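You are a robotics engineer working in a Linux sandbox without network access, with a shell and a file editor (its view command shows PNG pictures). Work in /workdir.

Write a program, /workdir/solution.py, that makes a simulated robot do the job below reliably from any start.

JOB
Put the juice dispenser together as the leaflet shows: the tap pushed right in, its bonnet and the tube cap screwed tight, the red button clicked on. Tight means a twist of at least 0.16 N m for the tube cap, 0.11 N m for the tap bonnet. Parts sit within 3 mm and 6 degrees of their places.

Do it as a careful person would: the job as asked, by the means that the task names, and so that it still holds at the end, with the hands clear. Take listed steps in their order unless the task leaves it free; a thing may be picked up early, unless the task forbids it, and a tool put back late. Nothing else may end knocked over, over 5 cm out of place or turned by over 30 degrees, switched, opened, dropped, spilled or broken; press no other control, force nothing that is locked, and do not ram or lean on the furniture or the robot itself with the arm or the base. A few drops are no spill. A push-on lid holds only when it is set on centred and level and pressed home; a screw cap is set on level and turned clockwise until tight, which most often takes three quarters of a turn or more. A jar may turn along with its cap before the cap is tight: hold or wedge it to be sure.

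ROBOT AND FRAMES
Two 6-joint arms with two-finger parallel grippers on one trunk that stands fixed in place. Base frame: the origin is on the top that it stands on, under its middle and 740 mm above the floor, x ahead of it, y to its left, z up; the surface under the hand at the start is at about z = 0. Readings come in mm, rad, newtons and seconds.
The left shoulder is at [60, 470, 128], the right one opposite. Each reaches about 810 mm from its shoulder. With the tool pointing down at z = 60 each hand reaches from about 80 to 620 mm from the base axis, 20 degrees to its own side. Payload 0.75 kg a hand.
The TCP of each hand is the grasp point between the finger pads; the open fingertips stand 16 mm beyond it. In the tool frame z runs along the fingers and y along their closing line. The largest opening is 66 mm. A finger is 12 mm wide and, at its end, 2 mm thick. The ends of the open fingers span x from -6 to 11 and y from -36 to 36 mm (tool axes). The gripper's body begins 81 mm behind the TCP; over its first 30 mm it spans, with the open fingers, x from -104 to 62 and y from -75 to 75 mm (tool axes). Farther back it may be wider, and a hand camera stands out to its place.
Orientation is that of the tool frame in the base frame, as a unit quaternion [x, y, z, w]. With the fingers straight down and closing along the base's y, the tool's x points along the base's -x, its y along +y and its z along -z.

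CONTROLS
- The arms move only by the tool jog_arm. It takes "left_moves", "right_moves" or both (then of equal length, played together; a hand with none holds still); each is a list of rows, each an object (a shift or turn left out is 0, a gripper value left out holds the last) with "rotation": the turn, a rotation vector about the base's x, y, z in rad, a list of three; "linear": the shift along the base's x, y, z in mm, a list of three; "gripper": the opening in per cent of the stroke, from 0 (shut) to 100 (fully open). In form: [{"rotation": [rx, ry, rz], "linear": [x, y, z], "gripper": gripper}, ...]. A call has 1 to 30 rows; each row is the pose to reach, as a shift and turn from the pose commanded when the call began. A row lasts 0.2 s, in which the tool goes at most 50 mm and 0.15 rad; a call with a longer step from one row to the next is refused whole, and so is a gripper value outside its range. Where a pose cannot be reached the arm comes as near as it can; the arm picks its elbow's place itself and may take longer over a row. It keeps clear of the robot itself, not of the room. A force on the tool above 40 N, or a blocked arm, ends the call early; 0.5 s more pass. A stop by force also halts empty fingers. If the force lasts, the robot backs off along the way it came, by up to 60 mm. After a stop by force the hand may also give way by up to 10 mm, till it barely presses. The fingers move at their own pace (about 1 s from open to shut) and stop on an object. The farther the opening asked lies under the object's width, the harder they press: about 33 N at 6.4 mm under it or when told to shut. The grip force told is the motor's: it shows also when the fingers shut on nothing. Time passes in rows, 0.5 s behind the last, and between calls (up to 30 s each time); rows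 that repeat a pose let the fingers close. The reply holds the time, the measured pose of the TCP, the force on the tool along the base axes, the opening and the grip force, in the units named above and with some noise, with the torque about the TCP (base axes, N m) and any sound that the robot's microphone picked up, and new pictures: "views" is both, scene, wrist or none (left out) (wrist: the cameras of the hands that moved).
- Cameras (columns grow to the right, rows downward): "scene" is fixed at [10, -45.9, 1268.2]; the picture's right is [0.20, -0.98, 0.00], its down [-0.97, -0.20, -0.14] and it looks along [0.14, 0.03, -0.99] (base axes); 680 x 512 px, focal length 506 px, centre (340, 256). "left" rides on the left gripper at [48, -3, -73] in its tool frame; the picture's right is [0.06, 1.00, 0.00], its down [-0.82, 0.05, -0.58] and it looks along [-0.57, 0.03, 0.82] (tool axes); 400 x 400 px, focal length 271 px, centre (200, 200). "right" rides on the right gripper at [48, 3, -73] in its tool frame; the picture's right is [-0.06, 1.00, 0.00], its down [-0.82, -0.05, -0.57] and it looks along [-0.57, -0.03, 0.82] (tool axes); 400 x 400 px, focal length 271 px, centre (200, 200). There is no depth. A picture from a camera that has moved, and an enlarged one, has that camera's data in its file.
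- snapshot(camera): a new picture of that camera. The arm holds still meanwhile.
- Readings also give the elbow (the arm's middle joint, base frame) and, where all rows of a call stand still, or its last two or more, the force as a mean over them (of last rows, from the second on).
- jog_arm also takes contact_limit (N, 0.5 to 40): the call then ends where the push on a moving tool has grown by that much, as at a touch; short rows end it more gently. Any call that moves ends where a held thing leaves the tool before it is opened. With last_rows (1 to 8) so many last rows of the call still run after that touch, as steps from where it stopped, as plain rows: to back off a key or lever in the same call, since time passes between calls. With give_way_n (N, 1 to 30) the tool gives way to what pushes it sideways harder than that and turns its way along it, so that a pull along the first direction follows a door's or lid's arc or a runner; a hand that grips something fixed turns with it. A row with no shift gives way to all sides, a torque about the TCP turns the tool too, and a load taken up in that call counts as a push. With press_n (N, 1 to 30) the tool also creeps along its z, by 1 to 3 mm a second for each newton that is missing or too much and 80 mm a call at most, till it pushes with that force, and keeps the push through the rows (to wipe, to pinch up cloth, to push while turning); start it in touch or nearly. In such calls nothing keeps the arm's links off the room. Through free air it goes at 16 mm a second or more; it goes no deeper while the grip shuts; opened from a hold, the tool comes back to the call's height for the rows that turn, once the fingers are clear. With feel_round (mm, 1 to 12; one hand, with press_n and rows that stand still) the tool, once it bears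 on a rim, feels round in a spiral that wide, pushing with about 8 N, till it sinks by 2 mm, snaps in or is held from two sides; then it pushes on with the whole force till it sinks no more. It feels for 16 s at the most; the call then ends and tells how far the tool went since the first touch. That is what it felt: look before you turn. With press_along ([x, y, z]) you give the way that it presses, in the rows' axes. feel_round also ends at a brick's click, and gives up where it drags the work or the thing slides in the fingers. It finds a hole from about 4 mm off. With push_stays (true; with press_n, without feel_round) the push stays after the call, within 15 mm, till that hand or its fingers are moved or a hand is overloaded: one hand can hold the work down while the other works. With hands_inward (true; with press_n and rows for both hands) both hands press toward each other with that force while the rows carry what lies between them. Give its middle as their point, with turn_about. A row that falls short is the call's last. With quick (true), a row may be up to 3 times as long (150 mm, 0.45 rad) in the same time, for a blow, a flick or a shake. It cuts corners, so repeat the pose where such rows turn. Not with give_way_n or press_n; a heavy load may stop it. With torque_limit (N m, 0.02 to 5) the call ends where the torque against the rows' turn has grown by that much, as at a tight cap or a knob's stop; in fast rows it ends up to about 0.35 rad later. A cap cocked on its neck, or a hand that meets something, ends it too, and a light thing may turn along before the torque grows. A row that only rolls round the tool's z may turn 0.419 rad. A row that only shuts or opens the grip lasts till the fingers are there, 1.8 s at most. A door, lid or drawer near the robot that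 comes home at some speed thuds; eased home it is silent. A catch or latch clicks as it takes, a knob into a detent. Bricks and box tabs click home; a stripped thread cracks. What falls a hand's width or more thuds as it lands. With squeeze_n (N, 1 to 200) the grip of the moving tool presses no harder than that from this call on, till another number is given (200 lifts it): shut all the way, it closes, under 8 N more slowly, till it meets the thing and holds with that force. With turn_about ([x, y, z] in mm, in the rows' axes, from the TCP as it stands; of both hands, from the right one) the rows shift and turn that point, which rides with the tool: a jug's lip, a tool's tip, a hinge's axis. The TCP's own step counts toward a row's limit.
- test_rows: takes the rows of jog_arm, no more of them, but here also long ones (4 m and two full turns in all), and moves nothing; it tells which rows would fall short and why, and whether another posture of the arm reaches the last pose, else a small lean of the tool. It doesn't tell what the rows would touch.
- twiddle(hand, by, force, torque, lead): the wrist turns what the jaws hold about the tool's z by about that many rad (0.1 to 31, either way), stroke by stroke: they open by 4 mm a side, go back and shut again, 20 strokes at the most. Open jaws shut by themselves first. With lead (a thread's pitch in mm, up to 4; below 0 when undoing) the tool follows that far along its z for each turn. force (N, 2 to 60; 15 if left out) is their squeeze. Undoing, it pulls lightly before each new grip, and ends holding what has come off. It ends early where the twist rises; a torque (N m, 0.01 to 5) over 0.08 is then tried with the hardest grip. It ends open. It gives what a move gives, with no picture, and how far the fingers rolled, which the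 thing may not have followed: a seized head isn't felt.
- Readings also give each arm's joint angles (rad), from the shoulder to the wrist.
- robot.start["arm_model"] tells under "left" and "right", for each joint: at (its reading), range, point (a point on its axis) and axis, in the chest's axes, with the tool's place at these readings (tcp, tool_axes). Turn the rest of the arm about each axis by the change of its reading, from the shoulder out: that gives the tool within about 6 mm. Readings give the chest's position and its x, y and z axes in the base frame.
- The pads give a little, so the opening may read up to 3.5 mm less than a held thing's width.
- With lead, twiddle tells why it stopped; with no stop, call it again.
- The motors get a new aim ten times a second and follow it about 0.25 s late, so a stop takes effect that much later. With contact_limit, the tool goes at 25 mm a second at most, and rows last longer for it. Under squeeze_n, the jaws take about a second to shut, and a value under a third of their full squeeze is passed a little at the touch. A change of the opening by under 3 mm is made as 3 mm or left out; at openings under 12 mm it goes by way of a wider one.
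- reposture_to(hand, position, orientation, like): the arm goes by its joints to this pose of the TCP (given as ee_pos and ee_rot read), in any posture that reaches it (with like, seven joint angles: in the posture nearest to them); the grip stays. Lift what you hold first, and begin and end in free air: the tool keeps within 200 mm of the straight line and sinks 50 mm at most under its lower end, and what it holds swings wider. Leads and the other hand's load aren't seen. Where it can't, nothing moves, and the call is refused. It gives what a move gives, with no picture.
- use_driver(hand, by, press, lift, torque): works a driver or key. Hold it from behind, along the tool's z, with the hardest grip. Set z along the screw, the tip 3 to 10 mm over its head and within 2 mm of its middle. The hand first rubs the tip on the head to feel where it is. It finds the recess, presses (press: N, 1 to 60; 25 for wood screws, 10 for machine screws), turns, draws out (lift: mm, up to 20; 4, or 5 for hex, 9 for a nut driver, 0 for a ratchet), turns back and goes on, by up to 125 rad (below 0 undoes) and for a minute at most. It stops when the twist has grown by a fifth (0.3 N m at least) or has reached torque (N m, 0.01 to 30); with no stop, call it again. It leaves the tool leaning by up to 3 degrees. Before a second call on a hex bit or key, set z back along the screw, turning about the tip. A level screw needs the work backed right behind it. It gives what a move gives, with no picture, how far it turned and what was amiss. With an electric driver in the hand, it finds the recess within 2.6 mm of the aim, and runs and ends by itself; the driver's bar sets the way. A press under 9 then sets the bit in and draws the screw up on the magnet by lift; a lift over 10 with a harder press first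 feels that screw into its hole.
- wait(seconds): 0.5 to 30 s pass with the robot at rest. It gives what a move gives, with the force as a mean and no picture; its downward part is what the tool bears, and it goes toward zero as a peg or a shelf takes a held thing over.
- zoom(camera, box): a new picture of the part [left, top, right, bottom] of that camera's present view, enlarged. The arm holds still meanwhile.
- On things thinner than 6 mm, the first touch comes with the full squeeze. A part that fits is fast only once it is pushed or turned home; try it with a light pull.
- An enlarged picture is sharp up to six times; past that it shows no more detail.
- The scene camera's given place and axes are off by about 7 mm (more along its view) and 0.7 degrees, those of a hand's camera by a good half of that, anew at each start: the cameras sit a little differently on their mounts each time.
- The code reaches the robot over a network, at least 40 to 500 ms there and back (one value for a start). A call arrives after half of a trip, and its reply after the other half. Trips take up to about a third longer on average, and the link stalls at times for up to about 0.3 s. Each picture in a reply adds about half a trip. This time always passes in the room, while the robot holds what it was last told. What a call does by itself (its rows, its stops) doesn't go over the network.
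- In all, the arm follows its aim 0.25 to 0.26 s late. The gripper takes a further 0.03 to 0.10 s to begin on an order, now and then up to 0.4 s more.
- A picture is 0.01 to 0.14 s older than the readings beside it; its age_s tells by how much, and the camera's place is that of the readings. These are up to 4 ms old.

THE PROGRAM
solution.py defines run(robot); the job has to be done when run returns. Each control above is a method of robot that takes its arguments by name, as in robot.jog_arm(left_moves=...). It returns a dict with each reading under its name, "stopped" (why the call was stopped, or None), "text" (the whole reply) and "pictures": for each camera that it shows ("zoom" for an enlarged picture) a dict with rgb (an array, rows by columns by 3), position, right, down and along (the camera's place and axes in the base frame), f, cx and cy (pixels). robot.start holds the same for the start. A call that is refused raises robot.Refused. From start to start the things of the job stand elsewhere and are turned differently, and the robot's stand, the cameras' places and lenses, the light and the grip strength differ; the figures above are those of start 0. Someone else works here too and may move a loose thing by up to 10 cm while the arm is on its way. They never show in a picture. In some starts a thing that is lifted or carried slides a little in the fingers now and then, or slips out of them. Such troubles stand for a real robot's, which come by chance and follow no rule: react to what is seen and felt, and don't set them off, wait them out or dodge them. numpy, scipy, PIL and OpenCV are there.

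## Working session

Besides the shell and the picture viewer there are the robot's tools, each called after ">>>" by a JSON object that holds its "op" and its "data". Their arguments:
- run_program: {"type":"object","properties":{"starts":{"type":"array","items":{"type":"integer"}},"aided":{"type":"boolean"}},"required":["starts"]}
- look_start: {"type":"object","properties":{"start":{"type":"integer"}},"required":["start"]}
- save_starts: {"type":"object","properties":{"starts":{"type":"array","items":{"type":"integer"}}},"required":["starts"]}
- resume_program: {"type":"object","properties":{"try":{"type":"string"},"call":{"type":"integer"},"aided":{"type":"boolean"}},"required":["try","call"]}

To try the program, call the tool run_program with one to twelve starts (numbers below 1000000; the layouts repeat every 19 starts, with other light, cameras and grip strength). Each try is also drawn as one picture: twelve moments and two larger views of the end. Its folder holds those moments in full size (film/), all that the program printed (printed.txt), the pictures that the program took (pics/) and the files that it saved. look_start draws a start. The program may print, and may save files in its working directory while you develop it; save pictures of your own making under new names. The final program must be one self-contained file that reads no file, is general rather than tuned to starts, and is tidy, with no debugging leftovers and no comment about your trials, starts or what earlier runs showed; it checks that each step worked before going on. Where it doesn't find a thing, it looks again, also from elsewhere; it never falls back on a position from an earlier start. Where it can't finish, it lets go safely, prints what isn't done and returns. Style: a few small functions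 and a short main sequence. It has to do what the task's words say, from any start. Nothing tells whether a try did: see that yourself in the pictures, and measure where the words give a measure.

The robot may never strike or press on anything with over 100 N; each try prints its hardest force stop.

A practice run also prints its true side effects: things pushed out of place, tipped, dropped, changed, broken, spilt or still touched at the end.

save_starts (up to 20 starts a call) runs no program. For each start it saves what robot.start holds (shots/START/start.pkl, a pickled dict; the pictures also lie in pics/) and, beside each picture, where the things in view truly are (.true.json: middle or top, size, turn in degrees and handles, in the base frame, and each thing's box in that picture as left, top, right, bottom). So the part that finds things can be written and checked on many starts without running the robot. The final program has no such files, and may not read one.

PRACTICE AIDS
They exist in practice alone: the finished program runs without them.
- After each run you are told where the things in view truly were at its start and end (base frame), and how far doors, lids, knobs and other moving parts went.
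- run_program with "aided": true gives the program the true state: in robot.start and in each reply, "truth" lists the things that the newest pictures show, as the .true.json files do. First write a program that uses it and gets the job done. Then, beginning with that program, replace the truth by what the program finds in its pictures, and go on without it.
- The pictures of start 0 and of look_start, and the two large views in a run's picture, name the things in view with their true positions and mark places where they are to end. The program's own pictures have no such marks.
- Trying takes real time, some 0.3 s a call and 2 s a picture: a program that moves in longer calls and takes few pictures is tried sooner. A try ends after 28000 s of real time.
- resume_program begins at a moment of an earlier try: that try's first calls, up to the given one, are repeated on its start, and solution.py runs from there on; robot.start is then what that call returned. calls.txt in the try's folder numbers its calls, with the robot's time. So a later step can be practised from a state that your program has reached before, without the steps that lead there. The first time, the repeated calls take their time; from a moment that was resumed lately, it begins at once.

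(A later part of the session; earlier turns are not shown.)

```bash
cd /workdir/src; cat a_geometry.py b_parts.py
```

```text
"""Assemble the juice dispenser in the order of its leaflet.

Lengths are in mm and angles in rad. Poses are 4x4 matrices in the base frame.
Things are located by fitting edge models to pictures; the same fits calibrate
the arms and the cameras while the job goes on.
"""
from collections import namedtuple

import cv2
import numpy as np
from scipy.sparse.csgraph import dijkstra
from scipy.spatial.transform import Rotation

PI = np.pi
X, Y, Z = range(3)
UP = np.array([0, 0, 1.0])


class Trouble(Exception):
    """A step did not work."""


# ---------------------------------------------------------------- poses

def shift(x=0.0, y=0.0, z=0.0):
    pose = np.eye(4)
    pose[:3, 3] = x, y, z
    return pose


def turn(axis, angle):
    """Rotation about a coordinate axis; an array of angles gives an array of poses."""
    i, j = (axis + 1) % 3, (axis + 2) % 3
    pose = np.tile(np.eye(4), np.shape(angle) + (1, 1))
    pose[..., i, i] = pose[..., j, j] = np.cos(angle)
    pose[..., j, i] = np.sin(angle)
    pose[..., i, j] = -np.sin(angle)
    return pose


inv = np.linalg.inv
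norm = np.linalg.norm


def apply(pose, points):
    return points @ np.swapaxes(pose[..., :3, :3], -1, -2) + (pose[..., None, :3, 3] if pose.ndim > 2 else pose[:3, 3])


def to_vector(pose):
    """Shift and rotation vector of a pose."""
    return np.r_[pose[:3, 3], Rotation.from_matrix(pose[:3, :3]).as_rotvec()]


def to_pose(vector):
    pose = shift(*vector[:3])
    pose[:3, :3] = Rotation.from_rotvec(vector[3:]).as_matrix()
    return pose


def nudged(pose, motion):
    """The pose shifted along the base's axes and turned about them at its own origin."""
    return shift(*pose[:3, 3]) @ to_pose(motion) @ shift(*-pose[:3, 3]) @ pose


def adjoint(pose):
    """Carries a small motion from the frame of the pose to its parent frame."""
    rotation = pose[:3, :3]
    return np.block([[rotation, np.cross(pose[:3, 3], rotation.T).T], [np.zeros((3, 3)), rotation]])


def apart(a, b):
    """Distance and angle between two poses."""
    offset = to_vector(inv(a) @ b)
    return norm(offset[:3]), norm(offset[3:])


def between(a, b, length, angle):
    """Poses on the straight way from a to b, ending with b, no farther apart than given."""
    motion = to_vector(inv(a) @ b)
    count = int(max(norm(motion[:3]) / length, norm(motion[3:]) / angle)) + 1
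    return [a @ to_pose(motion * (k + 1) / count) for k in range(count)]


def heading(pose):
    return np.arctan2(pose[1, 0], pose[0, 0])


def circle(count):
    return np.arange(count) * 2 * PI / count


# ---------------------------------------------------------------- arm kinematics

SHOULDER = {1: np.array([60, 470, 128.0]), -1: np.array([60, -470, 128.0])}
UPPER_ARM, FOREARM, HAND = (59.55, 0, 300), 300, 199.7
AXES = (Z, Y, Y, Z, Y, Z)
LOWEST = np.array([-2.9, -1.7, 0.45, -2.9, 0.2, -2.95])
HIGHEST = np.array([2.9, 1.17, 2.9, 2.9, 2.1, 2.95])


def chain(side, q):
    """Frames of the six joints and of the tool; side is 1 for the left arm, -1 for the right."""
    links = (0, 0, 0), UPPER_ARM, (0, 0, FOREARM), (0, 0, 0), (0, 0, 0), (0, 0, HAND)
    pose, frames = shift(*SHOULDER[side]), []
    for j, axis in enumerate(AXES):
        frames.append(pose @ turn(axis, q[..., j] * (-side if axis == Z else 1)))
        pose = frames[-1] @ shift(*links[j])
    return frames + [pose]


def joints_for(side, pose):
    """Inverse kinematics, not a number where the pose is out of reach."""
    wrist = pose[..., :3, 3] - HAND * pose[..., :3, 2] - SHOULDER[side]
    x, y, z = np.moveaxis(wrist, -1, 0)
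    upper, bend = norm(UPPER_ARM), np.arctan2(UPPER_ARM[0], UPPER_ARM[2])
    with np.errstate(invalid='ignore'):
        elbow = np.arccos((x * x + y * y + z * z - upper ** 2 - FOREARM ** 2) / (2 * upper * FOREARM))
    waist = np.arctan2(y, x)
    lean = np.arctan2(np.hypot(x, y), z) - np.arctan2(FOREARM * np.sin(elbow), upper + FOREARM * np.cos(elbow))
    rest = turn(Y, -lean - elbow) @ turn(Z, -waist) @ pose
    return np.stack([-side * waist, lean - bend, elbow + bend,
                     -side * np.arctan2(rest[..., 1, 2], rest[..., 0, 2]),
                     np.arccos(np.clip(rest[..., 2, 2], -1, 1)),
                     -side * np.arctan2(rest[..., 2, 1], -rest[..., 2, 0])], -1)


def slack(q):
    """How far the joints stay from their limits; negative where they cannot be used."""
    return np.nan_to_num(np.minimum(q - LOWEST, HIGHEST - q), nan=-1.0).min(-1)


# ---------------------------------------------------------------- shapes

class Box:
    """A solid block standing on its centre point; drawn tells which of its edges show."""

    def __init__(self, size, place=np.eye(4), drawn='all'):
        self.half = np.array(size, float) / 2
        self.place, self.drawn, self.solid, self.opaque = place @ shift(z=self.half[Z]), drawn, True, True

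    def edges(self, eye, step):
        points, ways = [], []
        for axis in range(3):
            count = max(1, round(2 * self.half[axis] / step))
            for u, v in (-1, -1), (-1, 1), (1, -1), (1, 1):
                edge = np.zeros((count, 3))
                edge[:, axis] = ((np.arange(count) + 0.5) / count * 2 - 1) * 0.95
                edge[:, (axis + 1) % 3], edge[:, (axis + 2) % 3] = u, v
                if self.drawn == 'all' or edge[0, Z] > -1:
                    points.append(edge * self.half)
                    ways.append(np.tile(np.eye(3)[axis], (count, 1)))
        return np.vstack(points), np.vstack(ways)

    def hides(self, eye, rays, grow):
        with np.errstate(all='ignore'):
            a, b = (-self.half - grow - eye) / rays, (self.half + grow - eye) / rays
        return np.maximum(np.minimum(a, b).max(1), 0) < np.minimum(np.maximum(a, b).min(1), 1)

    def distance(self, points):
        beyond = np.abs(points) - self.half
        return norm(np.maximum(beyond, 0), axis=-1) + np.minimum(beyond.max(-1), 0)


class Tube:
    """A cylinder along z from bottom to top, hollow if it has a bore."""

    def __init__(self, radius, bottom, top, bore=0, place=np.eye(4), drawn='all', opaque=True):
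        self.radius, self.bottom, self.top, self.bore = radius, bottom, top, bore
        self.place, self.drawn, self.solid, self.opaque = place, drawn, True, opaque

    def edges(self, eye, step):
        points, ways = [], []
        for radius in filter(None, (self.radius, self.bore)):
            a = circle(max(12, int(2 * PI * radius / step)))
            for z in {'all': (self.bottom, self.top), 'top': (self.top,), 'sides': ()}[self.drawn]:
                points.append(np.c_[radius * np.cos(a), radius * np.sin(a), 0 * a + z])
                ways.append(np.c_[-np.sin(a), np.cos(a), 0 * a])
        count = max(1, int((self.top - self.bottom) / step))
        z = self.bottom + (np.arange(count) + 0.5) / count * (self.top - self.bottom)
        for sign in -1, 1:
            a = np.arctan2(eye[Y], eye[X]) + sign * np.arccos(self.radius / max(norm(eye[:2]), self.radius))
            points.append(np.c_[0 * z + self.radius * np.cos(a), 0 * z + self.radius * np.sin(a), z])
            ways.append(np.tile([0, 0, 1.0], (count, 1)))
            if norm(eye[:2]) < self.radius + 2:
                points[-1], ways[-1] = points[-1][:0], ways[-1][:0]
        return np.vstack(points), np.vstack(ways)

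    def hides(self, eye, rays, grow):
        def within(radius):
            a, b = (rays[:, :2] ** 2).sum(1) + 1e-12, rays[:, :2] @ eye[:2]
            root = np.sqrt(np.maximum(b * b - a * (eye[:2] @ eye[:2] - radius ** 2), 0))
            return (-b - root) / a, (-b + root) / a
        with np.errstate(all='ignore'):
            u, v = (self.bottom - grow - eye[Z]) / rays[:, Z], (self.top + grow - eye[Z]) / rays[:, Z]
        enter, leave = within(self.radius + grow)
        enter = np.maximum(np.maximum(enter, np.minimum(u, v)), 0)
        leave = np.minimum(np.minimum(leave, np.maximum(u, v)), 1)
        first, last = within(max(self.bore - grow, 0))
        return (enter < leave) & ((enter < first) | (leave > last))

    def distance(self, points):
        r, z = norm(points[..., :2], axis=-1), points[..., Z]
        sideways = np.maximum(r - self.radius, self.bore - r) if self.bore else r - self.radius
        along = np.maximum(z - self.top, self.bottom - z)
        return np.hypot(np.maximum(sideways, 0), np.maximum(along, 0)) + np.minimum(np.maximum(sideways, along), 0)


class Line:
    """Visible edges through the given corners, without a body; dark says that their left side is the darker."""

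    def __init__(self, corners, dark=False):
        self.corners, self.dark = np.array(corners, float), dark
        self.place, self.drawn, self.solid, self.opaque = np.eye(4), 'all', False, False

    def edges(self, eye, step):
        points, ways = [], []
        for a, b in zip(self.corners, self.corners[1:]):
            count = max(1, round(norm(b - a) / step))
            points.append(a + (np.arange(count)[:, None] + 0.5) / count * (b - a))
            ways.append(np.tile((b - a) / norm(b - a), (count, 1)))
        return np.vstack(points), np.vstack(ways)


def rectangle(width, depth, z, x=0.0, y=0.0, dark=False):
    return Line([(x + u * width / 2, y + v * depth / 2, z) for u, v in ((-1, -1), (1, -1), (1, 1), (-1, 1), (-1, -1))], dark)


def ring(radius, z, dark=False):
    return Line([(radius * np.cos(a), radius * np.sin(a), z) for a in np.linspace(0, 2 * PI, 13 + int(2 * radius))], dark)


def hidden(model, eye, points, grow=-0.15):
    """Which points the model hides from the eye, all in the model's frame."""
    result = np.zeros(len(points), bool)
    for shape in model:
        if shape.opaque:
            into = inv(shape.place)
            origin = apply(into, eye)
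            result |= shape.hides(origin, apply(into, points) - origin, grow)
    return result


def outline(model, eye, step):
    """Points on the edges that the eye sees, the directions of these edges, and which have a dark side."""
    points, ways, dark = [], [], []
    for shape in model:
        if shape.drawn:
            p, w = shape.edges(apply(inv(shape.place), eye), step)
            points.append(apply(shape.place, p))
            ways.append(w @ shape.place[:3, :3].T)
            dark += [getattr(shape, 'dark', False)] * len(p)
    points, ways = np.vstack(points), np.vstack(ways)
    seen = ~hidden(model, eye, points)
    return points[seen], ways[seen], np.array(dark)[seen]


def distance(model, pose, points):
    return np.min([s.distance(apply(inv(pose @ s.place), points)) for s in model if s.solid], axis=0)


# ---------------------------------------------------------------- the parts
# A part's origin is the middle of its foot. The stand's lies under its column and
# the tap's where its two axes cross. The front of stand, tank and tap is their -y.

ALONG_Y = turn(X, -PI / 2)
LEANING = shift(y=-96.5) @ turn(X, -PI / 6)
HEXAGON = [np.array([np.cos(a), 0, np.sin(a)]) for a in np.arange(7) * PI / 3 + PI / 6]
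SPIGOT_HEIGHT, TAP_OUT = 22.0, 121.5
MODELS = {
    'stand': [Box((147.5, 235.7, 11.2), shift(y=-44.3), 'top'), Tube(71, 11.2, 112), Tube(71, 112, 147, 67, drawn='top'),
              ring(66.9, 112.3), rectangle(93, 59.1, 11.2, y=-122.1, dark=True)]
    + [Box((21.2, 16.2, 23), shift(x, y, 112)) for x in (-28.9, 28.9) for y in (-37.4, 37.4)]
    + [Box((10.8, 43, 23), shift(x, 0, 112)) for x in (-54.1, 54.1)],
    'pan': [Box((90, 56, 1), drawn=None), rectangle(90.4, 55.7, 15.5), rectangle(84.9, 51.2, 15.5), rectangle(81.1, 45.9, 2)]
    + [Box((90, 2, 14), shift(y=y), None) for y in (-26.7, 26.7)]
    + [Box((2, 56, 14), shift(x=x), None) for x in (-43.7, 43.7)],
    'grid': [Box((80, 46, 21), drawn='top')] + [rectangle(4.2, 35, 21, x, dark=True) for x in range(-32, 33, 8)],
    'block': [Box((95, 56, 21), drawn='top')],
    'tank': [Tube(65, 0, 120, 62, drawn='top', opaque=False), Tube(65, 0, 3, opaque=False),
             Tube(25.3, 3, 21, 21.1, drawn='top', opaque=False),
             Tube(12.9, -87.3, -63, place=shift(z=SPIGOT_HEIGHT) @ ALONG_Y),
             Line([9.9 * c + (0, -87.4, SPIGOT_HEIGHT) for c in HEXAGON], dark=True)],
    'tap': [Tube(12, -16, 22.5), ring(8.3, 23), Tube(5.8, -32, -16), Tube(9.5, 8, 29, place=ALONG_Y), Tube(12.3, 29, 34, place=ALONG_Y),
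            Tube(8, 34, 55, place=ALONG_Y, drawn=None), Line([9.3 * c + (0, 54.5, 0) for c in HEXAGON])]
    + [Line([9.3 * c + (0, y, 0) for y in (35, 54)]) for c in HEXAGON[:6]],
    'plunger': [Tube(6.1, 0, 24), Tube(3.5, 24, 49.4), ring(2.8, 50.2)],
    'bonnet': [Tube(16.2, 0, 15.3), ring(4.3, 16)],
    'button': [Tube(11, 0, 13), Tube(8, 13, 16, drawn='top')],
    'tube': [Tube(20, 0, 120, 18.3)],
    'cap': [Tube(24.15, 0, 15.8)],
    'lid': [Tube(67, 7.8, 10), Tube(45, 0, 18, drawn=None), Tube(20, 18, 28, drawn=None, opaque=False), Tube(12.7, 32.5, 46.2)],
    'holder': [Box((110, 80, 22), drawn='top'), Tube(6.6, 21, 22.05, place=shift(-30, -21), drawn='top'),
               Box((20, 8, 7), shift(-28, 27, 22), None)],
    'leaflet': [Box((420, 4, 306), LEANING @ shift(y=2), None), Box((420, 130, 100), shift(y=31), None),
                Line(apply(LEANING, np.array([(-210, 0, 200), (-210, 0, 0), (210, 0, 0), (210, 0, 200)])))],
    'pole': [Tube(50, 0, 60), Tube(25, 0, 1300)],
    'clutter': [Box((1600, 1600, 130))],
}
CLARITY = {'tank': 0.45}


def surface_points(model):
    """Points that outline the solid shapes of a model."""
    return np.vstack([apply(s.place, s.edges(np.array([1e3, 0, 0]), 12)[0]) for s in model if s.solid and s.drawn]
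                     or [model[1].edges(None, 12)[0]])


SURFACE = {name: surface_points(model) for name, model in MODELS.items()}
EXTENT = {name: norm(points[:, :2], axis=1).max() for name, points in SURFACE.items()}


def dots(width, depth, z, y=0.0, count=4):
    u, v = np.meshgrid(np.linspace(-0.5, 0.5, count), np.linspace(-0.5, 0.5, count))
    return np.c_[width * u.ravel(), depth * v.ravel() + y, np.full(u.size, z)]


def turns(count, share=1.0):
    return turn(Z, circle(count) * share)


# What is looked for on the table, large things first: in which poses it is tried, and where it shows which colour.
LOOKS = {
    'stand': (turns(90), {'dark': dots(125, 60, 10, -TAP_OUT), 'pale': dots(70, 40, 112)}),
    'leaflet': (turn(Z, np.radians(np.arange(-120, -59))), {'pale': apply(LEANING @ turn(X, PI / 2), dots(400, 80, 0, 50, 6))}),
    'lid': (turns(1), {'dark': dots(12, 12, 46), 'grey': dots(80, 80, 15, count=2)}),
    'block': (turns(24, 0.5), {'blue': dots(82, 44, 21)}),
    'holder': (turns(60), {'wood': dots(96, 66, 22), 'dark': dots(3, 3, 22, -21, 2) + (-30, 0, 0)}),
    'tank': (turns(48), {'dark': dots(12, 10, 30, -77)}),
    'grid': (turns(24, 0.5), {'dark': dots(70, 36, 21)}),
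    'pan': (turns(24, 0.5), {'grey': dots(66, 32, 3)}),
    'cap': (turns(1), {'blue': dots(26, 26, 16)}),
    'tube': (turns(1), {'dark': dots(20, 20, 120)}),
    'tap': (np.concatenate([turns(36) @ shift(z=12.2) @ turn(Y, roll) for roll in (PI / 2, -PI / 2)]),
            {'dark': np.array([(0, 0, -12), (0, 0, 4), (0, 0, 18), (0, 18, 0), (0, 0, -26)]), 'grey': np.array([(0, 43, 0), (0, 50, 0)])}),
    'button': (turns(1), {'red': dots(10, 10, 16)}),
    'bonnet': (turns(1), {'pale': dots(15, 15, 15, count=2)}),
}


def from_above(z, tilts, x=2.0):
    """Tool poses that close along y on a point at this height, leaning by the given angles."""
    return np.array([shift(z=z) @ turn(Y, PI + tilt) @ shift(-x, 0, -10) for tilt in tilts])


# A part's width in the fingers, the tool poses that grasp it, and the turns that leave it the same.
Handle = namedtuple('Handle', 'width grasps turns')
TILTS = np.radians([0, 8, -8, 16, -16, 24, -24, 32, -32, 40, -40])
HANDLES = {
    'pan': Handle(56, np.concatenate([shift(x) @ from_above(14.8, TILTS) for x in (0, 20, -20, 32, -32)]), turns(2)),
    'grid': Handle(46, np.concatenate([shift(x) @ from_above(21.3, TILTS) for x in (0, 20, -20, 30, -30)]), turns(2)),
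    'block': Handle(56, np.concatenate([shift(x) @ from_above(15, TILTS) for x in (0, 5, -5)]), turns(2)),
    'tank': Handle(3, np.concatenate([side @ shift(y=r) @ from_above(102, TILTS) for side in turns(24) for r in (-63.5, 63.5)]),
                   turns(1)),
    'tap': Handle(55, np.array([shift(z=-4.5) @ turn(Z, tilt) @ turn(Y, side) @ turn(Z, roll) @ shift(-2.5, 0, -9)
                                for tilt in TILTS for side in (PI / 2, -PI / 2) for roll in (PI / 2, -PI / 2)]), turns(1)),
    'plunger': Handle(7, from_above(43, TILTS), turns(36)),
    'bonnet': Handle(32.6, from_above(9, TILTS, 0), turns(36)),
    'button': Handle(22, from_above(9, TILTS), turns(36)),
    'tube': Handle(40, from_above(104, TILTS), turns(36)),
    'cap': Handle(48.6, from_above(9, TILTS, 0), turns(36)),
    'lid': Handle(25.4, from_above(39.5, TILTS), turns(36)),
}
# The tap's spout serves only to move it about on the table.
SPOUT = Handle(11.6, np.concatenate([shift(z=-25) @ turn(Y, side) @ half @ from_above(0, TILTS)
                                     for side in (PI / 2, -PI / 2) for half in turns(2)]), turns(1))
```

```bash
cd /workdir/src; cat d_robot.py
```

```text
# ---------------------------------------------------------------- the arms

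FULL_GAP = 66.0
# Cross-sections of a finger: z, lowest x, highest x, inner and outer face beyond the half gap.
FINGER = np.array([(16, -3, 9, 0, 2), (8, -6, 12, 0.5, 5), (0, -8, 14, 1, 8), (-10, -12, 16, 2, 11), (-20, -15, 19, 2.5, 15),
                   (-30, -19, 23, 3, 20), (-40, -23, 27, 4, 25), (-52, -28, 35, 5, 28), (-62, -28, 33, 6, 28),
                   (-72, -20, 25, 6, 28)])
# Spheres (x, y, z, radius) that stand for the gripper's body and its cameras.
GRIPPER = np.array([(x, y, z, 10) for x in (-10, 14) for y in range(-68, 69, 17) for z in (-88, -98)]
                   + [(35, 0, -90, 8), (53, 0, -90, 17), (-50, 0, -128, 15), (-8, 0, -122, 36), (-8, 0, -160, 38), (0, 0, -200, 42)]
                   + [(x, y, z, 19) for x, z in ((-97, -119), (-80, -124)) for y in (-12, 12)], float)
COARSE = np.r_[0:8 * len(FINGER):7, -len(GRIPPER) - 14:0]
ARM_BASE = [Tube(radius, -128, top - 128) for radius, top in ((105, 15), (96, 35), (86, 55), (77, 84), (50, 178))]
PLAY = np.array([0.5] * 3 + [0.008] * 3)
# Half the dead band that friction leaves between each joint's command and its reading.
DEAD_BAND = np.radians([0.1, 0.65, 0.55, 0.1, 0.2, 0.1])


def finger_corners(gap, side, grow=0.0):
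    """Corners of one finger in the tool frame, four for each cross-section."""
    return np.array([[(x, side * (gap / 2 + y), z + grow) for x in (x0 - grow, x1 + grow) for y in (y0 - grow, y1 + grow)]
                     for z, x0, x1, y0, y1 in FINGER])


class Arm:
    """One arm. Its methods take true poses and make up for calibration errors and joint friction."""

    def __init__(self, cell, name, side):
        self.cell, self.name, self.side = cell, name, side
        self.held, self.grip, self.way_out = None, None, UP
        self.read(cell.robot.start)
        self.command, self.sag = self.reading, np.zeros(6)
        self.lens = View(cell.robot.start['pictures'][name], self)

    def read(self, reply):
        self.reading = shift(*reply[self.name + '_ee_pos'])
        self.reading[:3, :3] = Rotation.from_quat(reply[self.name + '_ee_rot']).as_matrix()
        self.gap, self.force = reply[self.name + '_finger_gap'], np.array(reply[self.name + '_contact_force'])
        self.moment = np.array(reply[self.name + '_moment'])
        self.q = self.nearest(self.reading, np.delete(reply[self.name + '_joint angles'], 2))

    def nearest(self, pose, q):
        """The joints for a pose, if they lie close to the given ones."""
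        exact = joints_for(self.side, pose)
        return exact if np.abs(exact - q).max() < 0.5 else q

    @property
    def joints(self):
        return self.q + self.cell.survey.offsets(self.side)

    @property
    def pose(self):
        return chain(self.side, self.joints)[-1]

    @property
    def load(self):
        return self.held and (self.held, self.grip)

    @property
    def other(self):
        return next(arm for arm in self.cell.arms if arm is not self)

    def spheres(self, q, gap):
        """Centres and radii of spheres that fill the arm, for one posture or many."""
        frames = chain(self.side, q)
        fingers = np.concatenate([finger_corners(gap, side).reshape(-1, 3) for side in (-1, 1)])
        shoulder, elbow, wrist = (frames[j][..., None, :3, 3] for j in (1, 2, 4))
        share = np.linspace(0, 1, 7)[:, None]
        centres = [apply(frames[-1], np.r_[fingers, GRIPPER[:, :3]]),
                   elbow + share * (wrist - elbow), elbow + 0.55 * share * (shoulder - elbow)]
        return np.concatenate(centres, -2), np.r_[np.zeros(len(fingers)), GRIPPER[:, 3], [38] * 7, [48] * 7]

    def room_beside(self, q, other_q):
        """The room between this arm and the other one, less the margin that the robot insists on."""
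        (own, radii), (others, sizes) = self.spheres(q, FULL_GAP), self.other.spheres(other_q, self.other.gap)
        gaps = norm(own[..., COARSE, None, :] - others[..., None, COARSE, :], axis=-1) - radii[COARSE, None] - sizes[COARSE]
        return gaps.min((-1, -2)) - 15

    def rows(self, poses):
        base = self.command
        return [{'linear': (pose[:3, 3] - base[:3, 3]).tolist(), 'rotation': to_vector(pose @ inv(base))[3:].tolist()}
                for pose in poses]

    def jog(self, poses, gap=None):
        """Commands poses as the motors read them; tells whether they were all within reach."""
        poses = [step for a, b in zip([self.command, *poses], poses) for step in between(a, b, 45, 0.14)]
        for first in range(0, len(poses), 30):
            batch = poses[first:first + 30]
            rows = self.rows(batch)
            if gap is not None:
                rows[0]['gripper'] = float(np.clip(100 * gap / FULL_GAP, 0, 100))
            reply = self.cell.call('jog_arm', **{self.name + '_moves': rows})
            if reply.get('stopped') or 'out of reach' in reply['text']:
                self.command = chain(self.side, self.q + self.sag)[-1]
                if reply.get('stopped'):
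                    raise Trouble(reply['stopped'])
                return False
            self.command = batch[-1]
        return True

    def follow(self, path, pace=35, free=True, gap=None):
        """Goes through postures, leading each joint by its dead band; free means that nothing is touched."""
        start = anchor = self.q
        lead, way, poses = self.nearest(self.command, start) - start, np.zeros(6), []
        for goal in np.array(path) - self.cell.survey.offsets(self.side):
            goal = np.where(np.abs(goal - anchor) > 0.0008, goal, anchor)
            way = np.where(goal != anchor, np.sign(goal - anchor), way)
            lead = np.where(way != 0, self.sag + way * DEAD_BAND, lead)
            probe = chain(self.side, np.linspace(anchor, goal, 9))[-1]
            length, angle = np.max([apart(a, b) for a, b in zip(probe, probe[1:])], axis=0) * 8
            count = int(max(length / pace, angle / min(0.1, pace / 150))) + 1
            poses += list(chain(self.side, np.linspace(anchor, goal, count + 1)[1:] + lead)[-1])
            anchor = goal
        if self.jog(poses + poses[-1:], gap) and free:
            lag = self.nearest(self.command, self.q) - self.q
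            moved = (way != 0) & (np.abs(self.q - start) > 0.002)
            self.sag = np.where(moved, lag - way * DEAD_BAND, np.clip(self.sag, lag - DEAD_BAND, lag + DEAD_BAND))

    def glide(self, goal, pace=12, free=True):
        """Moves the tool on a straight line."""
        path = joints_for(self.side, np.array(between(self.pose, goal, pace, 0.08)))
        if np.isnan(path).any() or np.abs(np.diff(np.r_[[self.joints], path], axis=0)).max() > 1:
            raise Trouble(f'the {self.name} arm cannot go straight to its goal')
        self.follow(path, 1.3 * pace, free)

    def error(self, goal):
        """The shift and the turn, about the base's axes, that would take the tool to the goal."""
        return np.r_[goal[:3, 3] - self.pose[:3, 3], to_vector(goal @ inv(self.pose))[3:]]

    def settle(self, goal, tolerance=(0.6, 0.6, 1.5)):
        """Creeps up to a pose in free air, till it is within the tolerances along the base's axes."""
        for attempt in range(12):
            error = self.error(goal)
            if (np.abs(error) < np.r_[tolerance, [0.012] * 3] * (1 + attempt / 10)).all():
                break
            if not self.jog([nudged(self.command, 0.65 * error)]):
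                break

    def push(self, goal, way, force, beyond=4.0, step=3.0):
        """Presses on along the line through the goal till the force is met, something snaps or the goal is well passed."""
        for _ in range(60):
            error = self.error(goal)
            short = error[:3] @ way
            if -self.force @ way > force or short < -beyond or self.cell.snapped:
                break
            error[:3] -= short * way
            command = nudged(self.command, 0.6 * (error - error.clip(-PLAY, PLAY)) + np.r_[step * way, 0, 0, 0])
            if not self.jog([command, command]):
                break

    def bear(self, last, goal, force=None):
        """Takes what is gripped from one pose to the next, pressing along the tool if a force is given."""
        error, axis = self.error(last).reshape(2, 3), goal[:3, Z]
        deeper = error[0] @ axis
        error = 0.5 * (error - np.outer(error @ axis, axis))
        if force:
            error[0] += axis * np.clip(min(0.2 * (force + self.force @ axis), deeper + 9), -2, 2)
        self.jog([nudged(self.command, error.ravel()) @ inv(last) @ goal] * 3)

    def twist(self, readings=1):
        """The torque against turning clockwise, as a mean of so many readings."""
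        moments = [self.moment]
        while len(moments) < readings:
            self.cell.call('wait', seconds=0.5)
            moments.append(self.moment)
        return -np.mean(moments, axis=0) @ self.pose[:3, Z]

    def relax(self):
        """Takes the strain off the joints without moving."""
        self.jog(between(self.command, chain(self.side, self.q + self.sag)[-1], 6, 0.03))

    def set_gap(self, gap):
        self.jog([self.command], gap)


# ---------------------------------------------------------------- the workplace

# What may have become of a grip: how far the thing has slid, how much it has moved besides, and how unlikely that is.
SLIDES = (0, 0.05, 0), (0, 1, 0.03), (3, 2, 0.07), (8, 2, 0.09), (13, 2, 0.1), (18, 2, 0.11)


class Thing:
    """A thing with its pose, its place in the survey, and the thing that it sits in."""

    def __init__(self, name):
        self.name, self.model, self.handle = name, MODELS[name], HANDLES.get(name)
        self.round = name in HANDLES and len(self.handle.turns) > 2
        self.pose = self.place = self.base = None


class Cell:
    """The robot, what it knows about the things, and ways to look and to move among them."""

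    def __init__(self, robot):
        self.robot, self.survey = robot, Survey()
        self.things = {name: Thing(name) for name in MODELS}
        self.things['pole'].pose = self.things['clutter'].pose = np.eye(4)
        self.arms = self.left, self.right = Arm(self, 'left', 1), Arm(self, 'right', -1)
        self.random, self.snapped, self.focus = np.random.default_rng(0), False, None

    def call(self, control, **arguments):
        try:
            reply = getattr(self.robot, control)(**arguments)
        except self.robot.Refused as refusal:
            raise Trouble(f'refused: {refusal}') from None
        for arm in self.arms:
            if arm.name + '_ee_pos' in reply:
                arm.read(reply)
            if arm.held:
                arm.held.pose = arm.pose @ arm.grip
        self.snapped = 'snap' in reply['text'].partition('heard')[2]
        return reply

    def put(self, thing, pose):
        """Notes a thing's new pose; what sits in it goes along."""
        if thing.round:
            pose = pose @ turn(Z, -heading(pose))
        for other in self.things.values():
            if other.base is thing and thing.pose is not None:
                self.put(other, pose @ inv(thing.pose) @ other.pose)
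        thing.pose = pose

    def expect(self, thing, pose, covariance):
        """Notes that a thing now rests about there."""
        self.put(thing, pose)
        thing.place = self.survey.add_place(pose, covariance)

    def hand_view(self, arm, point=None, zoom=1):
        """A new picture from the hand with the fingers masked, which may be enlarged about a point."""
        lens, mount = arm.lens, self.survey.mount(arm.lens.stance)
        if zoom == 1:
            view = arm.lens = View(self.call('snapshot', camera=arm.name)['pictures'][arm.name], arm)
        else:
            half = lens.size / 2 / zoom
            middle = np.clip(lens.pixels(apply(inv(arm.pose @ mount), point)), half, lens.size - half)
            box = np.r_[middle - half, middle + half].astype(int).tolist()
            view = View(self.call('zoom', camera=arm.name, box=box)['pictures']['zoom'], arm)
        for side in -1, 1:
            corners = apply(inv(mount), finger_corners(arm.gap, side, 1.2))
            for a, b in zip(corners[:8], corners[1:]):
                view.cover(np.r_[a, b])
        return view

    def known(self, but=()):
        return [thing for thing in self.things.values() if thing.pose is not None and thing not in but]

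    def in_view(self, view, thing, pose):
        """The share of a thing that the view would show at this pose; notes in the view what stands in the way."""
        into = inv(self.survey.camera(view.stance)[0])
        view.blockers = [(other.model, into @ other.pose) for other in self.known(but=[thing, self.things['clutter']])]
        return view.shows(apply(into @ pose, SURFACE[thing.name])).mean()

    def match(self, view, thing, guess, covariance):
        self.in_view(view, thing, np.eye(4))
        return best_fit(view, thing.model, guess, covariance)

    def sight(self, view, thing, least=0.4):
        """Measures a resting thing in a view; tells whether it was there."""
        fit = self.match(view, thing, *self.survey.predict(view.stance, thing.place))
        if fit.score < least * CLARITY.get(thing.name, 1) or fit.surprise > 6:
            return False
        self.survey.sightings.append((view.stance, thing.place, fit))
        self.survey.solve()
        self.put(thing, self.survey.camera(view.stance)[0] @ fit.pose)
        return True

    def sight_held(self, view, arm, least=0.35):
        """Measures how the held thing sits in the fingers, where it may have slid down; tells whether it was there."""
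        mount, carry = self.survey.mount(view.stance), adjoint(inv(arm.grip) @ shift(z=10))
        play = carry @ np.diag(np.square([1, 0.7, 1, 0.008, 0.05, 0.015])) @ carry.T
        down = -arm.pose[Z, :3] * (1, 0, 1)
        fits = {self.match(view, arm.held, inv(mount) @ shift(*slid * down) @ arm.grip, play * size ** 2): doubt
                for slid, size, doubt in SLIDES}
        fit = max(fits, key=lambda fit: fit.score - fits[fit] * CLARITY.get(arm.held.name, 1))
        if fit.score < least * CLARITY.get(arm.held.name, 1):
            return False
        arm.grip = mount @ fit.pose
        arm.held.pose = arm.pose @ arm.grip
        return True

    def clearance(self, arm, q, gap=None, but=(), load=None):
        """The least distance from the arm, and from a load (thing, grip), to everything else."""
        centres, radii = arm.spheres(q, arm.gap if gap is None else gap)
        room = np.min(centres[..., Z] - radii + 15 * (radii == 0), axis=-1)
        room = np.minimum(room, np.min((distance(ARM_BASE, shift(*SHOULDER[arm.side]), centres) - radii)[..., :-14], -1))
        if load:
            points = apply(load[1], SURFACE[load[0].name])
            centres = np.concatenate([centres, apply(chain(arm.side, q)[-1], points)], -2)
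            radii, but = np.r_[radii, np.zeros(len(points))], [*but, load[0]]
            room = np.minimum(room, np.min(centres[..., -len(points):, Z], axis=-1))
        for thing in self.known(but):
            near = norm(centres[..., :2] - thing.pose[:2, 3], axis=-1) - radii < EXTENT[thing.name] + 40
            if near.any():
                gaps = np.full(near.shape, 40.0)
                gaps[near] = distance(thing.model, thing.pose, centres[near]) - np.broadcast_to(radii, near.shape)[near]
                room = np.minimum(room, gaps.min(-1))
        return np.minimum(room, arm.room_beside(q, arm.other.joints))

    def waypoints(self, arm, ends):
        """Random postures: above and behind the two ends, between them, and drawn back toward the shoulder."""
        exits = np.repeat(chain(arm.side, ends)[-1], 30, axis=0)
        ways = UP + self.random.normal(0, 0.4, (60, 3)) - self.random.uniform(0, 1, (60, 1)) * exits[:, :3, Z]
        exits[:, :3, 3] += ways * self.random.uniform(15, 90, (60, 1))
        share, back, fold, scatter = self.random.uniform((-0.4, -0.1, -0.5, 0), (1.4, 1, 0.9, 0.8), (400, 4)).T
        nodes = ends[0] + share.clip(0, 1)[:, None] * (ends[1] - ends[0]) + self.random.normal(size=(400, 6)) * scatter[:, None] ** 3
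        nodes[:, [1, 2, 4]] += np.c_[-back, fold, back - fold] * np.sqrt(scatter)[:, None]
        exits = joints_for(arm.side, exits)
        return np.r_[[REST], exits[slack(exits) > 0], nodes.clip(LOWEST, HIGHEST)]

    def route(self, arm, goal, gap, margin):
        """The shortest chain of postures to the goal that keeps the margin, if a random roadmap holds one."""
        ends, load = np.array([arm.joints, goal]), arm.load
        tips, rooms = chain(arm.side, ends)[-1][:, :3, 3], self.clearance(arm, ends, gap, load=load) - 2

        def clear(q):
            needed = rooms + margin / 90 * norm(chain(arm.side, q)[-1][:, None, :3, 3] - tips, axis=2)
            return self.clearance(arm, q, gap, load=load) > np.minimum(needed.min(1), margin)

        def passable(a, b):
            return clear(np.linspace(a, b, int(np.abs(b - a).max() / 0.04) + 2)).all()

        if passable(*ends):
            return [goal]
        nodes = self.waypoints(arm, ends)
        nodes = np.r_[ends, nodes[clear(nodes)][:180]]
        costs, tested = norm((nodes[:, None] - nodes) * (1, 1, 1, 0.7, 0.7, 0.3), axis=2) ** 2 + 0.05, set()
        for _ in range(150):
            before, way = dijkstra(costs, indices=1, return_predecessors=True)[1], [0]
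            while way[-1] != 1 and before[0] >= 0:
                way.append(before[way[-1]])
            edges = list(zip(way, way[1:]))
            for a, b in set(edges) - tested:
                tested |= {(a, b), (b, a)}
                if not passable(nodes[a], nodes[b]):
                    costs[a, b] = costs[b, a] = np.inf
            if all(np.isfinite(costs[edge]) for edge in edges):
                path = []
                while len(way) > 1:
                    way = way[next(k for k in range(len(way) - 1, 0, -1) if k == 1 or passable(nodes[way[0]], nodes[way[k]])):]
                    path.append(nodes[way[0]])
                return path

    def travel(self, arm, goal, gap=None):
        """Takes the arm to a posture, or to a pose, through free air."""
        q = goal if goal.ndim == 1 else joints_for(arm.side, goal)
        if slack(q) < -0.1:
            raise Trouble(f'the {arm.name} arm cannot reach its goal')
        path = next(filter(None, (self.route(arm, q, max(arm.gap, gap or 0), margin) for margin in (22, 16, 12, 8))), None)
        if not path:
            raise Trouble(f'the {arm.name} arm finds no free way')
        arm.way_out = UP
        arm.follow(path, 25 if arm.held else 35, gap=gap)
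```

```bash
cd /workdir/src; cat e_looking.py f_handling.py
```

```text
# ---------------------------------------------------------------- finding things

REST = np.array([0, -0.2, 0.9, 0, 1.9, 0])
# Postures from which a hand overlooks its half of the table.
STATIONS = np.array([(waist, -0.45, 1.49, 0, 2.08, 0) for waist in (0.15, 0.8, 1.45)]
                    + [(waist, 0.21, 0.98, 0, 1.95, 0) for waist in (1.15, 0.75, 0.35)])
HAND_CAMERA = np.array([48, 0, -73.0])
FREE_SIGHT = np.array([-np.sin(0.36), 0, np.cos(0.36)])


def station_views(cell):
    views = []
    for arm in cell.arms:
        for q in STATIONS:
            if cell.clearance(arm, q, FULL_GAP) > 25:
                cell.travel(arm, q, FULL_GAP)
                views.append(cell.hand_view(arm))
        cell.travel(arm, REST)
    return views


def viewpoints(cell, arm, point, distances, count, room):
    """Free postures, as unlike each other as may be, in which the hand's camera sees the point ahead of the fingers."""
    spin, lean, roll = cell.random.uniform((-PI, 0, -PI), (PI, 1.1, PI), (2000, 3)).T
    poses = turn(Z, spin) @ turn(Y, lean) @ turn(Z, roll) @ turn(Y, PI)
    sight = HAND_CAMERA + cell.random.uniform(*distances, (len(poses), 1)) * FREE_SIGHT
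    poses[:, :3, 3] = point - np.einsum('nij,nj->ni', poses[:, :3, :3], sight)
    q, eyes = joints_for(arm.side, poses), (poses @ shift(*HAND_CAMERA))[:, :3, 3]
    ok = (poses[:, Z, :3] @ FREE_SIGHT < -0.7) & (slack(q) > 0.05) & (np.abs(q[:, 3]) < 1.3)
    for thing in cell.known(but=[cell.things['clutter']]):
        if distance(thing.model, thing.pose, point) > 8:
            ok &= ~hidden(thing.model, apply(inv(thing.pose), point), apply(inv(thing.pose), eyes))
    if ok.any():
        ok[ok] = cell.clearance(arm, q[ok], FULL_GAP) > room
    q, traits = q[ok], np.c_[q * (2, 2, 2, 1.5, 1.5, 0.6), eyes * 4 / distances[0]][ok]
    chosen = list(norm(q - arm.joints, axis=1).argsort()[:1])
    while 0 < len(chosen) < min(count, len(q)):
        chosen.append(norm(traits[:, None] - traits[chosen], axis=2).min(1).argmax())
    return list(q[chosen])


def views_of(cell, arm, point, distances, count, room=25, zoom=1):
    """Takes pictures of a point from several sides, one after the other."""
    postures = viewpoints(cell, arm, point, distances, count, room)
    while postures:
        cell.travel(arm, postures.pop(int(norm(np.array(postures) - arm.joints, axis=1).argmin())), FULL_GAP)
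        yield cell.hand_view(arm, point, zoom)


def inspect(cell, arm, things):
    """Measures things from three sides around the last of them; tells whether that one showed."""
    small, seen = EXTENT[things[-1].name] < 30, 0
    points = apply(things[-1].pose, SURFACE[things[-1].name])
    top = np.r_[points.mean(0)[:2], points[:, Z].max() + 1]
    for view in views_of(cell, arm, top, (190, 250), 3, zoom=2 if small and np.ptp(points[:, Z]) < 60 else 1):
        seen += [cell.sight(view, thing) for thing in things][-1]
    for thing in things:
        cell.put(thing, cell.survey.places[thing.place])
    return seen >= 2


def nearest_arm(cell, thing):
    return min(cell.arms, key=lambda arm: norm(thing.pose[:3, 3] - SHOULDER[arm.side]))


def overlaps(cell, thing, pose):
    """Whether a thing at this pose would stand inside another one."""
    points = apply(pose, SURFACE[thing.name])
    return any(np.mean(distance(other.model, other.pose, points) < 1) > 0.15
               for other in cell.known(but=[thing, cell.things['clutter']]) if not other.base)


def support(cell, views, thing, pose):
    """How strongly the views agree that the thing is at this pose, and the sightings that speak for it."""
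    merits, sightings = [], []
    for view in views:
        if cell.in_view(view, thing, pose) > 0.5:
            guess, doubt = cell.survey.preview(view.stance, pose)
            fit = cell.match(view, thing, guess, doubt + on_table(pose, 2, 0.05))
            merits.append(min(fit.score / CLARITY.get(thing.name, 1), 1) * (0.3 + tint(view, thing.name, fit.pose)))
            if merits[-1] > 0.3:
                sightings.append((view.stance, fit))
    weights = 0.7 ** np.arange(len(merits))
    return np.dot(sorted(merits, reverse=True), weights) / (0.4 + weights.sum()), sightings


def search(cell, views, things):
    """Looks for things anywhere on the table; returns those that it does not find."""
    hints = {thing: [] for thing in things}
    for view in views:
        view.blockers = []
        overhead = Overhead(view, cell.survey.camera(view.stance)[0])
        for thing in things:
            thing.pose = None
            hints[thing] += overhead.candidates(thing.name)
    for thing in things:
        poses = []
        for _, pose in sorted(hints[thing], key=lambda hint: -hint[0]):
            if len(poses) < 6 and not overlaps(cell, thing, pose) and all(np.dot(apart(pose, p), (1, 40)) > 14 for p in poses):
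                poses.append(pose)
        merit, sightings, pose = max(((*support(cell, views, thing, pose), pose) for pose in poses),
                                     key=lambda found: found[0], default=(0, [], None))
        if merit > 0.3:
            cell.expect(thing, pose, on_table(pose, 30, 0.2))
            cell.survey.sightings += [(stance, thing.place, fit) for stance, fit in sightings]
            cell.survey.solve()
            thing.pose = cell.survey.places[thing.place]
    return [thing for thing in things if thing.pose is None]


def find(cell, thing):
    """Looks for a thing that is not where it was, first around there and then all over the table."""
    thing.base, views, before = None, [], thing.pose
    if before is not None:
        arm = nearest_arm(cell, thing)
        views = list(views_of(cell, arm, before[:3, 3] * (1, 1, 0), (300, 400), 4))
        cell.travel(arm, REST)
    for _ in range(3):
        if views and not search(cell, views, [thing]):
            thing.pose, pose = before, thing.pose
            return cell.put(thing, pose)
        thing.pose = before
        views += station_views(cell)
    raise Trouble(f'the {thing.name} is nowhere to be seen')


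def calibrate(cell, arm):
    """Measures the stand, and the clearest things around it, from very different postures."""
    things, seen = cell.things, 0
    for view in views_of(cell, arm, apply(things['stand'].pose, np.array([0, -20, 100])), (260, 380), 6, 39):
        seen += cell.sight(view, things['stand'])
        for thing in (things[name] for name in ('block', 'grid', 'cap', 'lid')):
            if thing.pose is not None and cell.in_view(view, thing, thing.pose) > 0.8:
                cell.sight(view, thing, 0.55)
    cell.travel(arm, REST)
    if seen < 3:
        raise Trouble(f'the {arm.name} hand does not see the stand')


def look_around(cell):
    """Finds the stand and the parts, and calibrates both arms."""
    things = cell.things
    for arm in cell.arms:
        arm.follow([np.r_[arm.joints[0], REST[1:]], REST], gap=FULL_GAP)
    views = station_views(cell)
    for name in 'stand', 'leaflet':
        search(cell, views, [things[name]])
    if things['stand'].pose is None:
        find(cell, things['stand'])
    for arm in cell.arms:
        calibrate(cell, arm)
    missing = search(cell, views, [things[name] for name in list(LOOKS)[2:]])
    for point in table_grid([(150, -300), (500, 301)], 300).reshape(-1, 3):
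        if missing:
            arm = cell.left if point[Y] > 0 else cell.right
            views += views_of(cell, arm, point, (300, 380), 2)
            cell.travel(arm, REST)
            missing = search(cell, views, missing)
    if missing:
        raise Trouble('not found: ' + ', '.join(thing.name for thing in missing))
    things['clutter'].pose = None
    cell.expect(things['plunger'], things['holder'].pose @ shift(35, -21, 10), spread(3, 0.5, 0.02, 0.01))
    things['plunger'].base = things['holder']


# ---------------------------------------------------------------- picking up and putting down

LIFT = np.array([30 * UP, 60 * UP])
# A way to carry a thing: its effort, the arm, the tool's pose on the thing, and the thing's turn at the goal.
Plan = namedtuple('Plan', 'cost arm grasp spin')


def opening(thing, extra):
    return min(FULL_GAP, max(thing.handle.width + extra, 16))


def effort(cell, arm, poses, offsets, gap, but=(), load=None):
    """How awkward it is to be at each pose and at these offsets from it; infinite where it cannot be."""
    q = joints_for(arm.side, np.stack([poses] + [shift(*offset) @ poses for offset in offsets], 1))
    free = slack(q).min(1)
    free[np.abs(q - q[:, :1]).max((1, 2)) > 1] = -1
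    cost, ok = np.full(len(poses), np.inf), free > 0
    if ok.any():
        room = cell.clearance(arm, q[ok], gap, but, load).min(1)
        cost[ok] = (np.where(room > 0, 0.08 * np.maximum(15 - room, 0), np.inf)
                    + 4 * np.maximum(0.35 - free[ok], 0) + 0.1 * np.abs(q[ok, 0, 5]))
    return cost


def best_turn(cell, arm, thing, pose, grasps, offsets, gap):
    """For each grasp the least effort with the thing at this pose, and the turn of the thing that gives it."""
    spins = thing.handle.turns
    cost = effort(cell, arm, ((pose @ spins)[None] @ grasps[:, None]).reshape(-1, 4, 4), offsets, gap, [thing])
    cost = cost.reshape(len(grasps), -1)
    return cost.min(1), spins[cost.argmin(1)]


def plan_carry(cell, arm, thing, start, goal, offsets):
    """How the arm best takes the thing from one pose to another."""
    grasps = thing.handle.grasps
    take, firsts = best_turn(cell, arm, thing, start, grasps, LIFT, opening(thing, 22))
    bring, lasts = best_turn(cell, arm, thing, goal, grasps, offsets, opening(thing, 4))
    lean, slant = (np.arccos((-(start @ grasps)[:, Z, :3] @ way).clip(-1, 1)) for way in (UP, FREE_SIGHT))
    cost = take + bring + 2 * lean + slant + 0.01 * np.abs(grasps[:, X, 3])
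    k = cost.argmin()
    return Plan(cost[k], arm, firsts[k] @ grasps[k], lasts[k] @ inv(firsts[k]))


def best_carry(cell, thing, start, goal, offsets, arms=None):
    return min((plan_carry(cell, arm, thing, start, goal, offsets) for arm in arms or cell.arms), key=lambda plan: plan.cost)


def spot(cell, arm, thing):
    """Measures a resting thing from where the hand is, allowing for its having shifted."""
    cell.focus = thing
    cell.expect(thing, thing.pose, on_table(thing.pose, 6, 0.12))
    if not cell.sight(cell.hand_view(arm), thing):
        raise Trouble(f'the {thing.name} is not where it was')


def check_hold(cell, view, arm):
    if arm.gap < arm.held.handle.width - 6 or not cell.sight_held(view, arm):
        raise Trouble(f'the {arm.held.name} is not properly in the hand')


def pick(cell, arm, thing, grasp):
    """Closes in on the thing by sight, grips it and lifts it."""
    cell.travel(arm, shift(z=60) @ thing.pose @ grasp, opening(thing, 22))
    for height in 25, 0:
        spot(cell, arm, thing)
        arm.glide(shift(z=height + 5) @ thing.pose @ grasp)
        arm.settle(shift(z=height) @ thing.pose @ grasp, (1.5, 1.5, 3) if height else (0.8, 0.8, 1.0))
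    grip = inv(arm.pose) @ thing.pose
    arm.set_gap(0)
    arm.held, arm.grip, thing.base = thing, grip, None
    arm.glide(shift(z=40) @ arm.pose)
    check_hold(cell, cell.hand_view(arm), arm)


def release(cell, arm, height):
    """Opens the fingers a little and draws them off."""
    thing = arm.held
    arm.relax()
    arm.held = None
    arm.set_gap(opening(thing, 10))
    cell.expect(thing, thing.pose, spread(2, 1.5, 0.02, 0.03))
    arm.glide(shift(*height * arm.way_out) @ arm.pose)


def put_down(cell, arm, pose):
    """Sets the held thing on the table."""
    thing = arm.held
    cell.travel(arm, shift(z=35) @ pose @ inv(arm.grip))
    check_hold(cell, cell.hand_view(arm), arm)
    tool = pose @ inv(arm.grip)
    arm.glide(shift(z=8) @ tool, 6)
    arm.glide(shift(z=1) @ tool, 3, free=False)
    arm.push(tool, -UP, arm.force[Z] + 4, 5, 2)
    release(cell, arm, 50)
    cell.put(thing, pose)
    spot(cell, arm, thing)
    cell.travel(arm, REST)


def free_poses(cell, thing, remoteness, keep_off=()):
    """Poses in which the thing could rest on the table, at spots that are well clear and not remote."""
    spots = table_grid([(80, -400), (500, 401)], 20).reshape(-1, 3)
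    obstacles = [(other.model, other.pose) for other in cell.known(but=[thing])] + list(keep_off)
    obstacles += [(ARM_BASE, shift(*shoulder)) for shoulder in SHOULDER.values()]
    room = np.min([distance(model, pose, spots + 5 * UP) for model, pose in obstacles], axis=0) - EXTENT[thing.name]
    cost = np.where(room > 35, remoteness(spots) - np.minimum(room, 90), np.inf)
    lying = LOOKS[thing.name][0] if thing.name in LOOKS else turns(1)
    lying = lying[lying[:, Z, :3] @ thing.pose[Z, :3] > min(0.5, (lying[:, Z, :3] @ thing.pose[Z, :3]).max() - 0.01)]
    for _ in range(6):
        if np.isfinite(cost.min()):
            spot = spots[cost.argmin()]
            cost[norm(spots - spot, axis=1) < 45] = np.inf
            yield from shift(*spot) @ lying[::max(1, len(lying) // 9)]


def move(cell, thing, choices):
    """Takes a thing to the best of several places on the table, each given after the effort that it will cause later."""
    for thing.handle in [HANDLES[thing.name]] + [SPOUT] * (thing.name == 'tap'):
        least, best = np.inf, None
        for later, pose in sorted(choices, key=lambda choice: choice[0]):
            if later + 1 < least:
                plan = best_carry(cell, thing, thing.pose, pose, LIFT)
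                if plan.cost + later < least:
                    least, best, goal = plan.cost + later, plan, pose @ plan.spin
        if best:
            pick(cell, best.arm, thing, best.grasp)
            return put_down(cell, best.arm, goal)
    raise Trouble(f'no arm can move the {thing.name} as needed')


def move_aside(cell, thing, keep_off):
    """Takes a loose thing to a free spot nearby that is clear of the given bodies."""
    poses = free_poses(cell, thing, lambda spots: norm(spots - thing.pose[:3, 3], axis=1), keep_off)
    move(cell, thing, [(apart(pose, thing.pose)[0] / 150, pose) for pose in poses])


def lay_by(cell, arm):
    """Sets the held thing on a free spot in front of the arm."""
    thing, handy = arm.held, np.array([260, 240 * arm.side, 0])
    poses = np.array([pose @ spin for pose in free_poses(cell, thing, lambda spots: norm(spots - handy, axis=1))
                      for spin in thing.handle.turns])
    put_down(cell, arm, poses[effort(cell, arm, poses @ inv(arm.grip), LIFT, opening(thing, 10), [thing]).argmin()])


def fetch(cell, thing, goal, offsets, arms):
    """Picks the thing up with the arm that brings it to the goal best, after laying it within that arm's reach."""
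    for _ in range(3):
        thing.handle = HANDLES[thing.name]
        plan = best_carry(cell, thing, thing.pose, goal, offsets, arms)
        if np.isfinite(plan.cost):
            pick(cell, plan.arm, thing, plan.grasp)
            return plan
        poses = free_poses(cell, thing, lambda spots: np.hypot(spots[:, X] - 140, np.abs(spots[:, Y]) + 300))
        move(cell, thing, [(best_carry(cell, thing, pose, goal, offsets, arms).cost, pose) for pose in poses])
    raise Trouble(f'no arm can bring the {thing.name} to its place')
```

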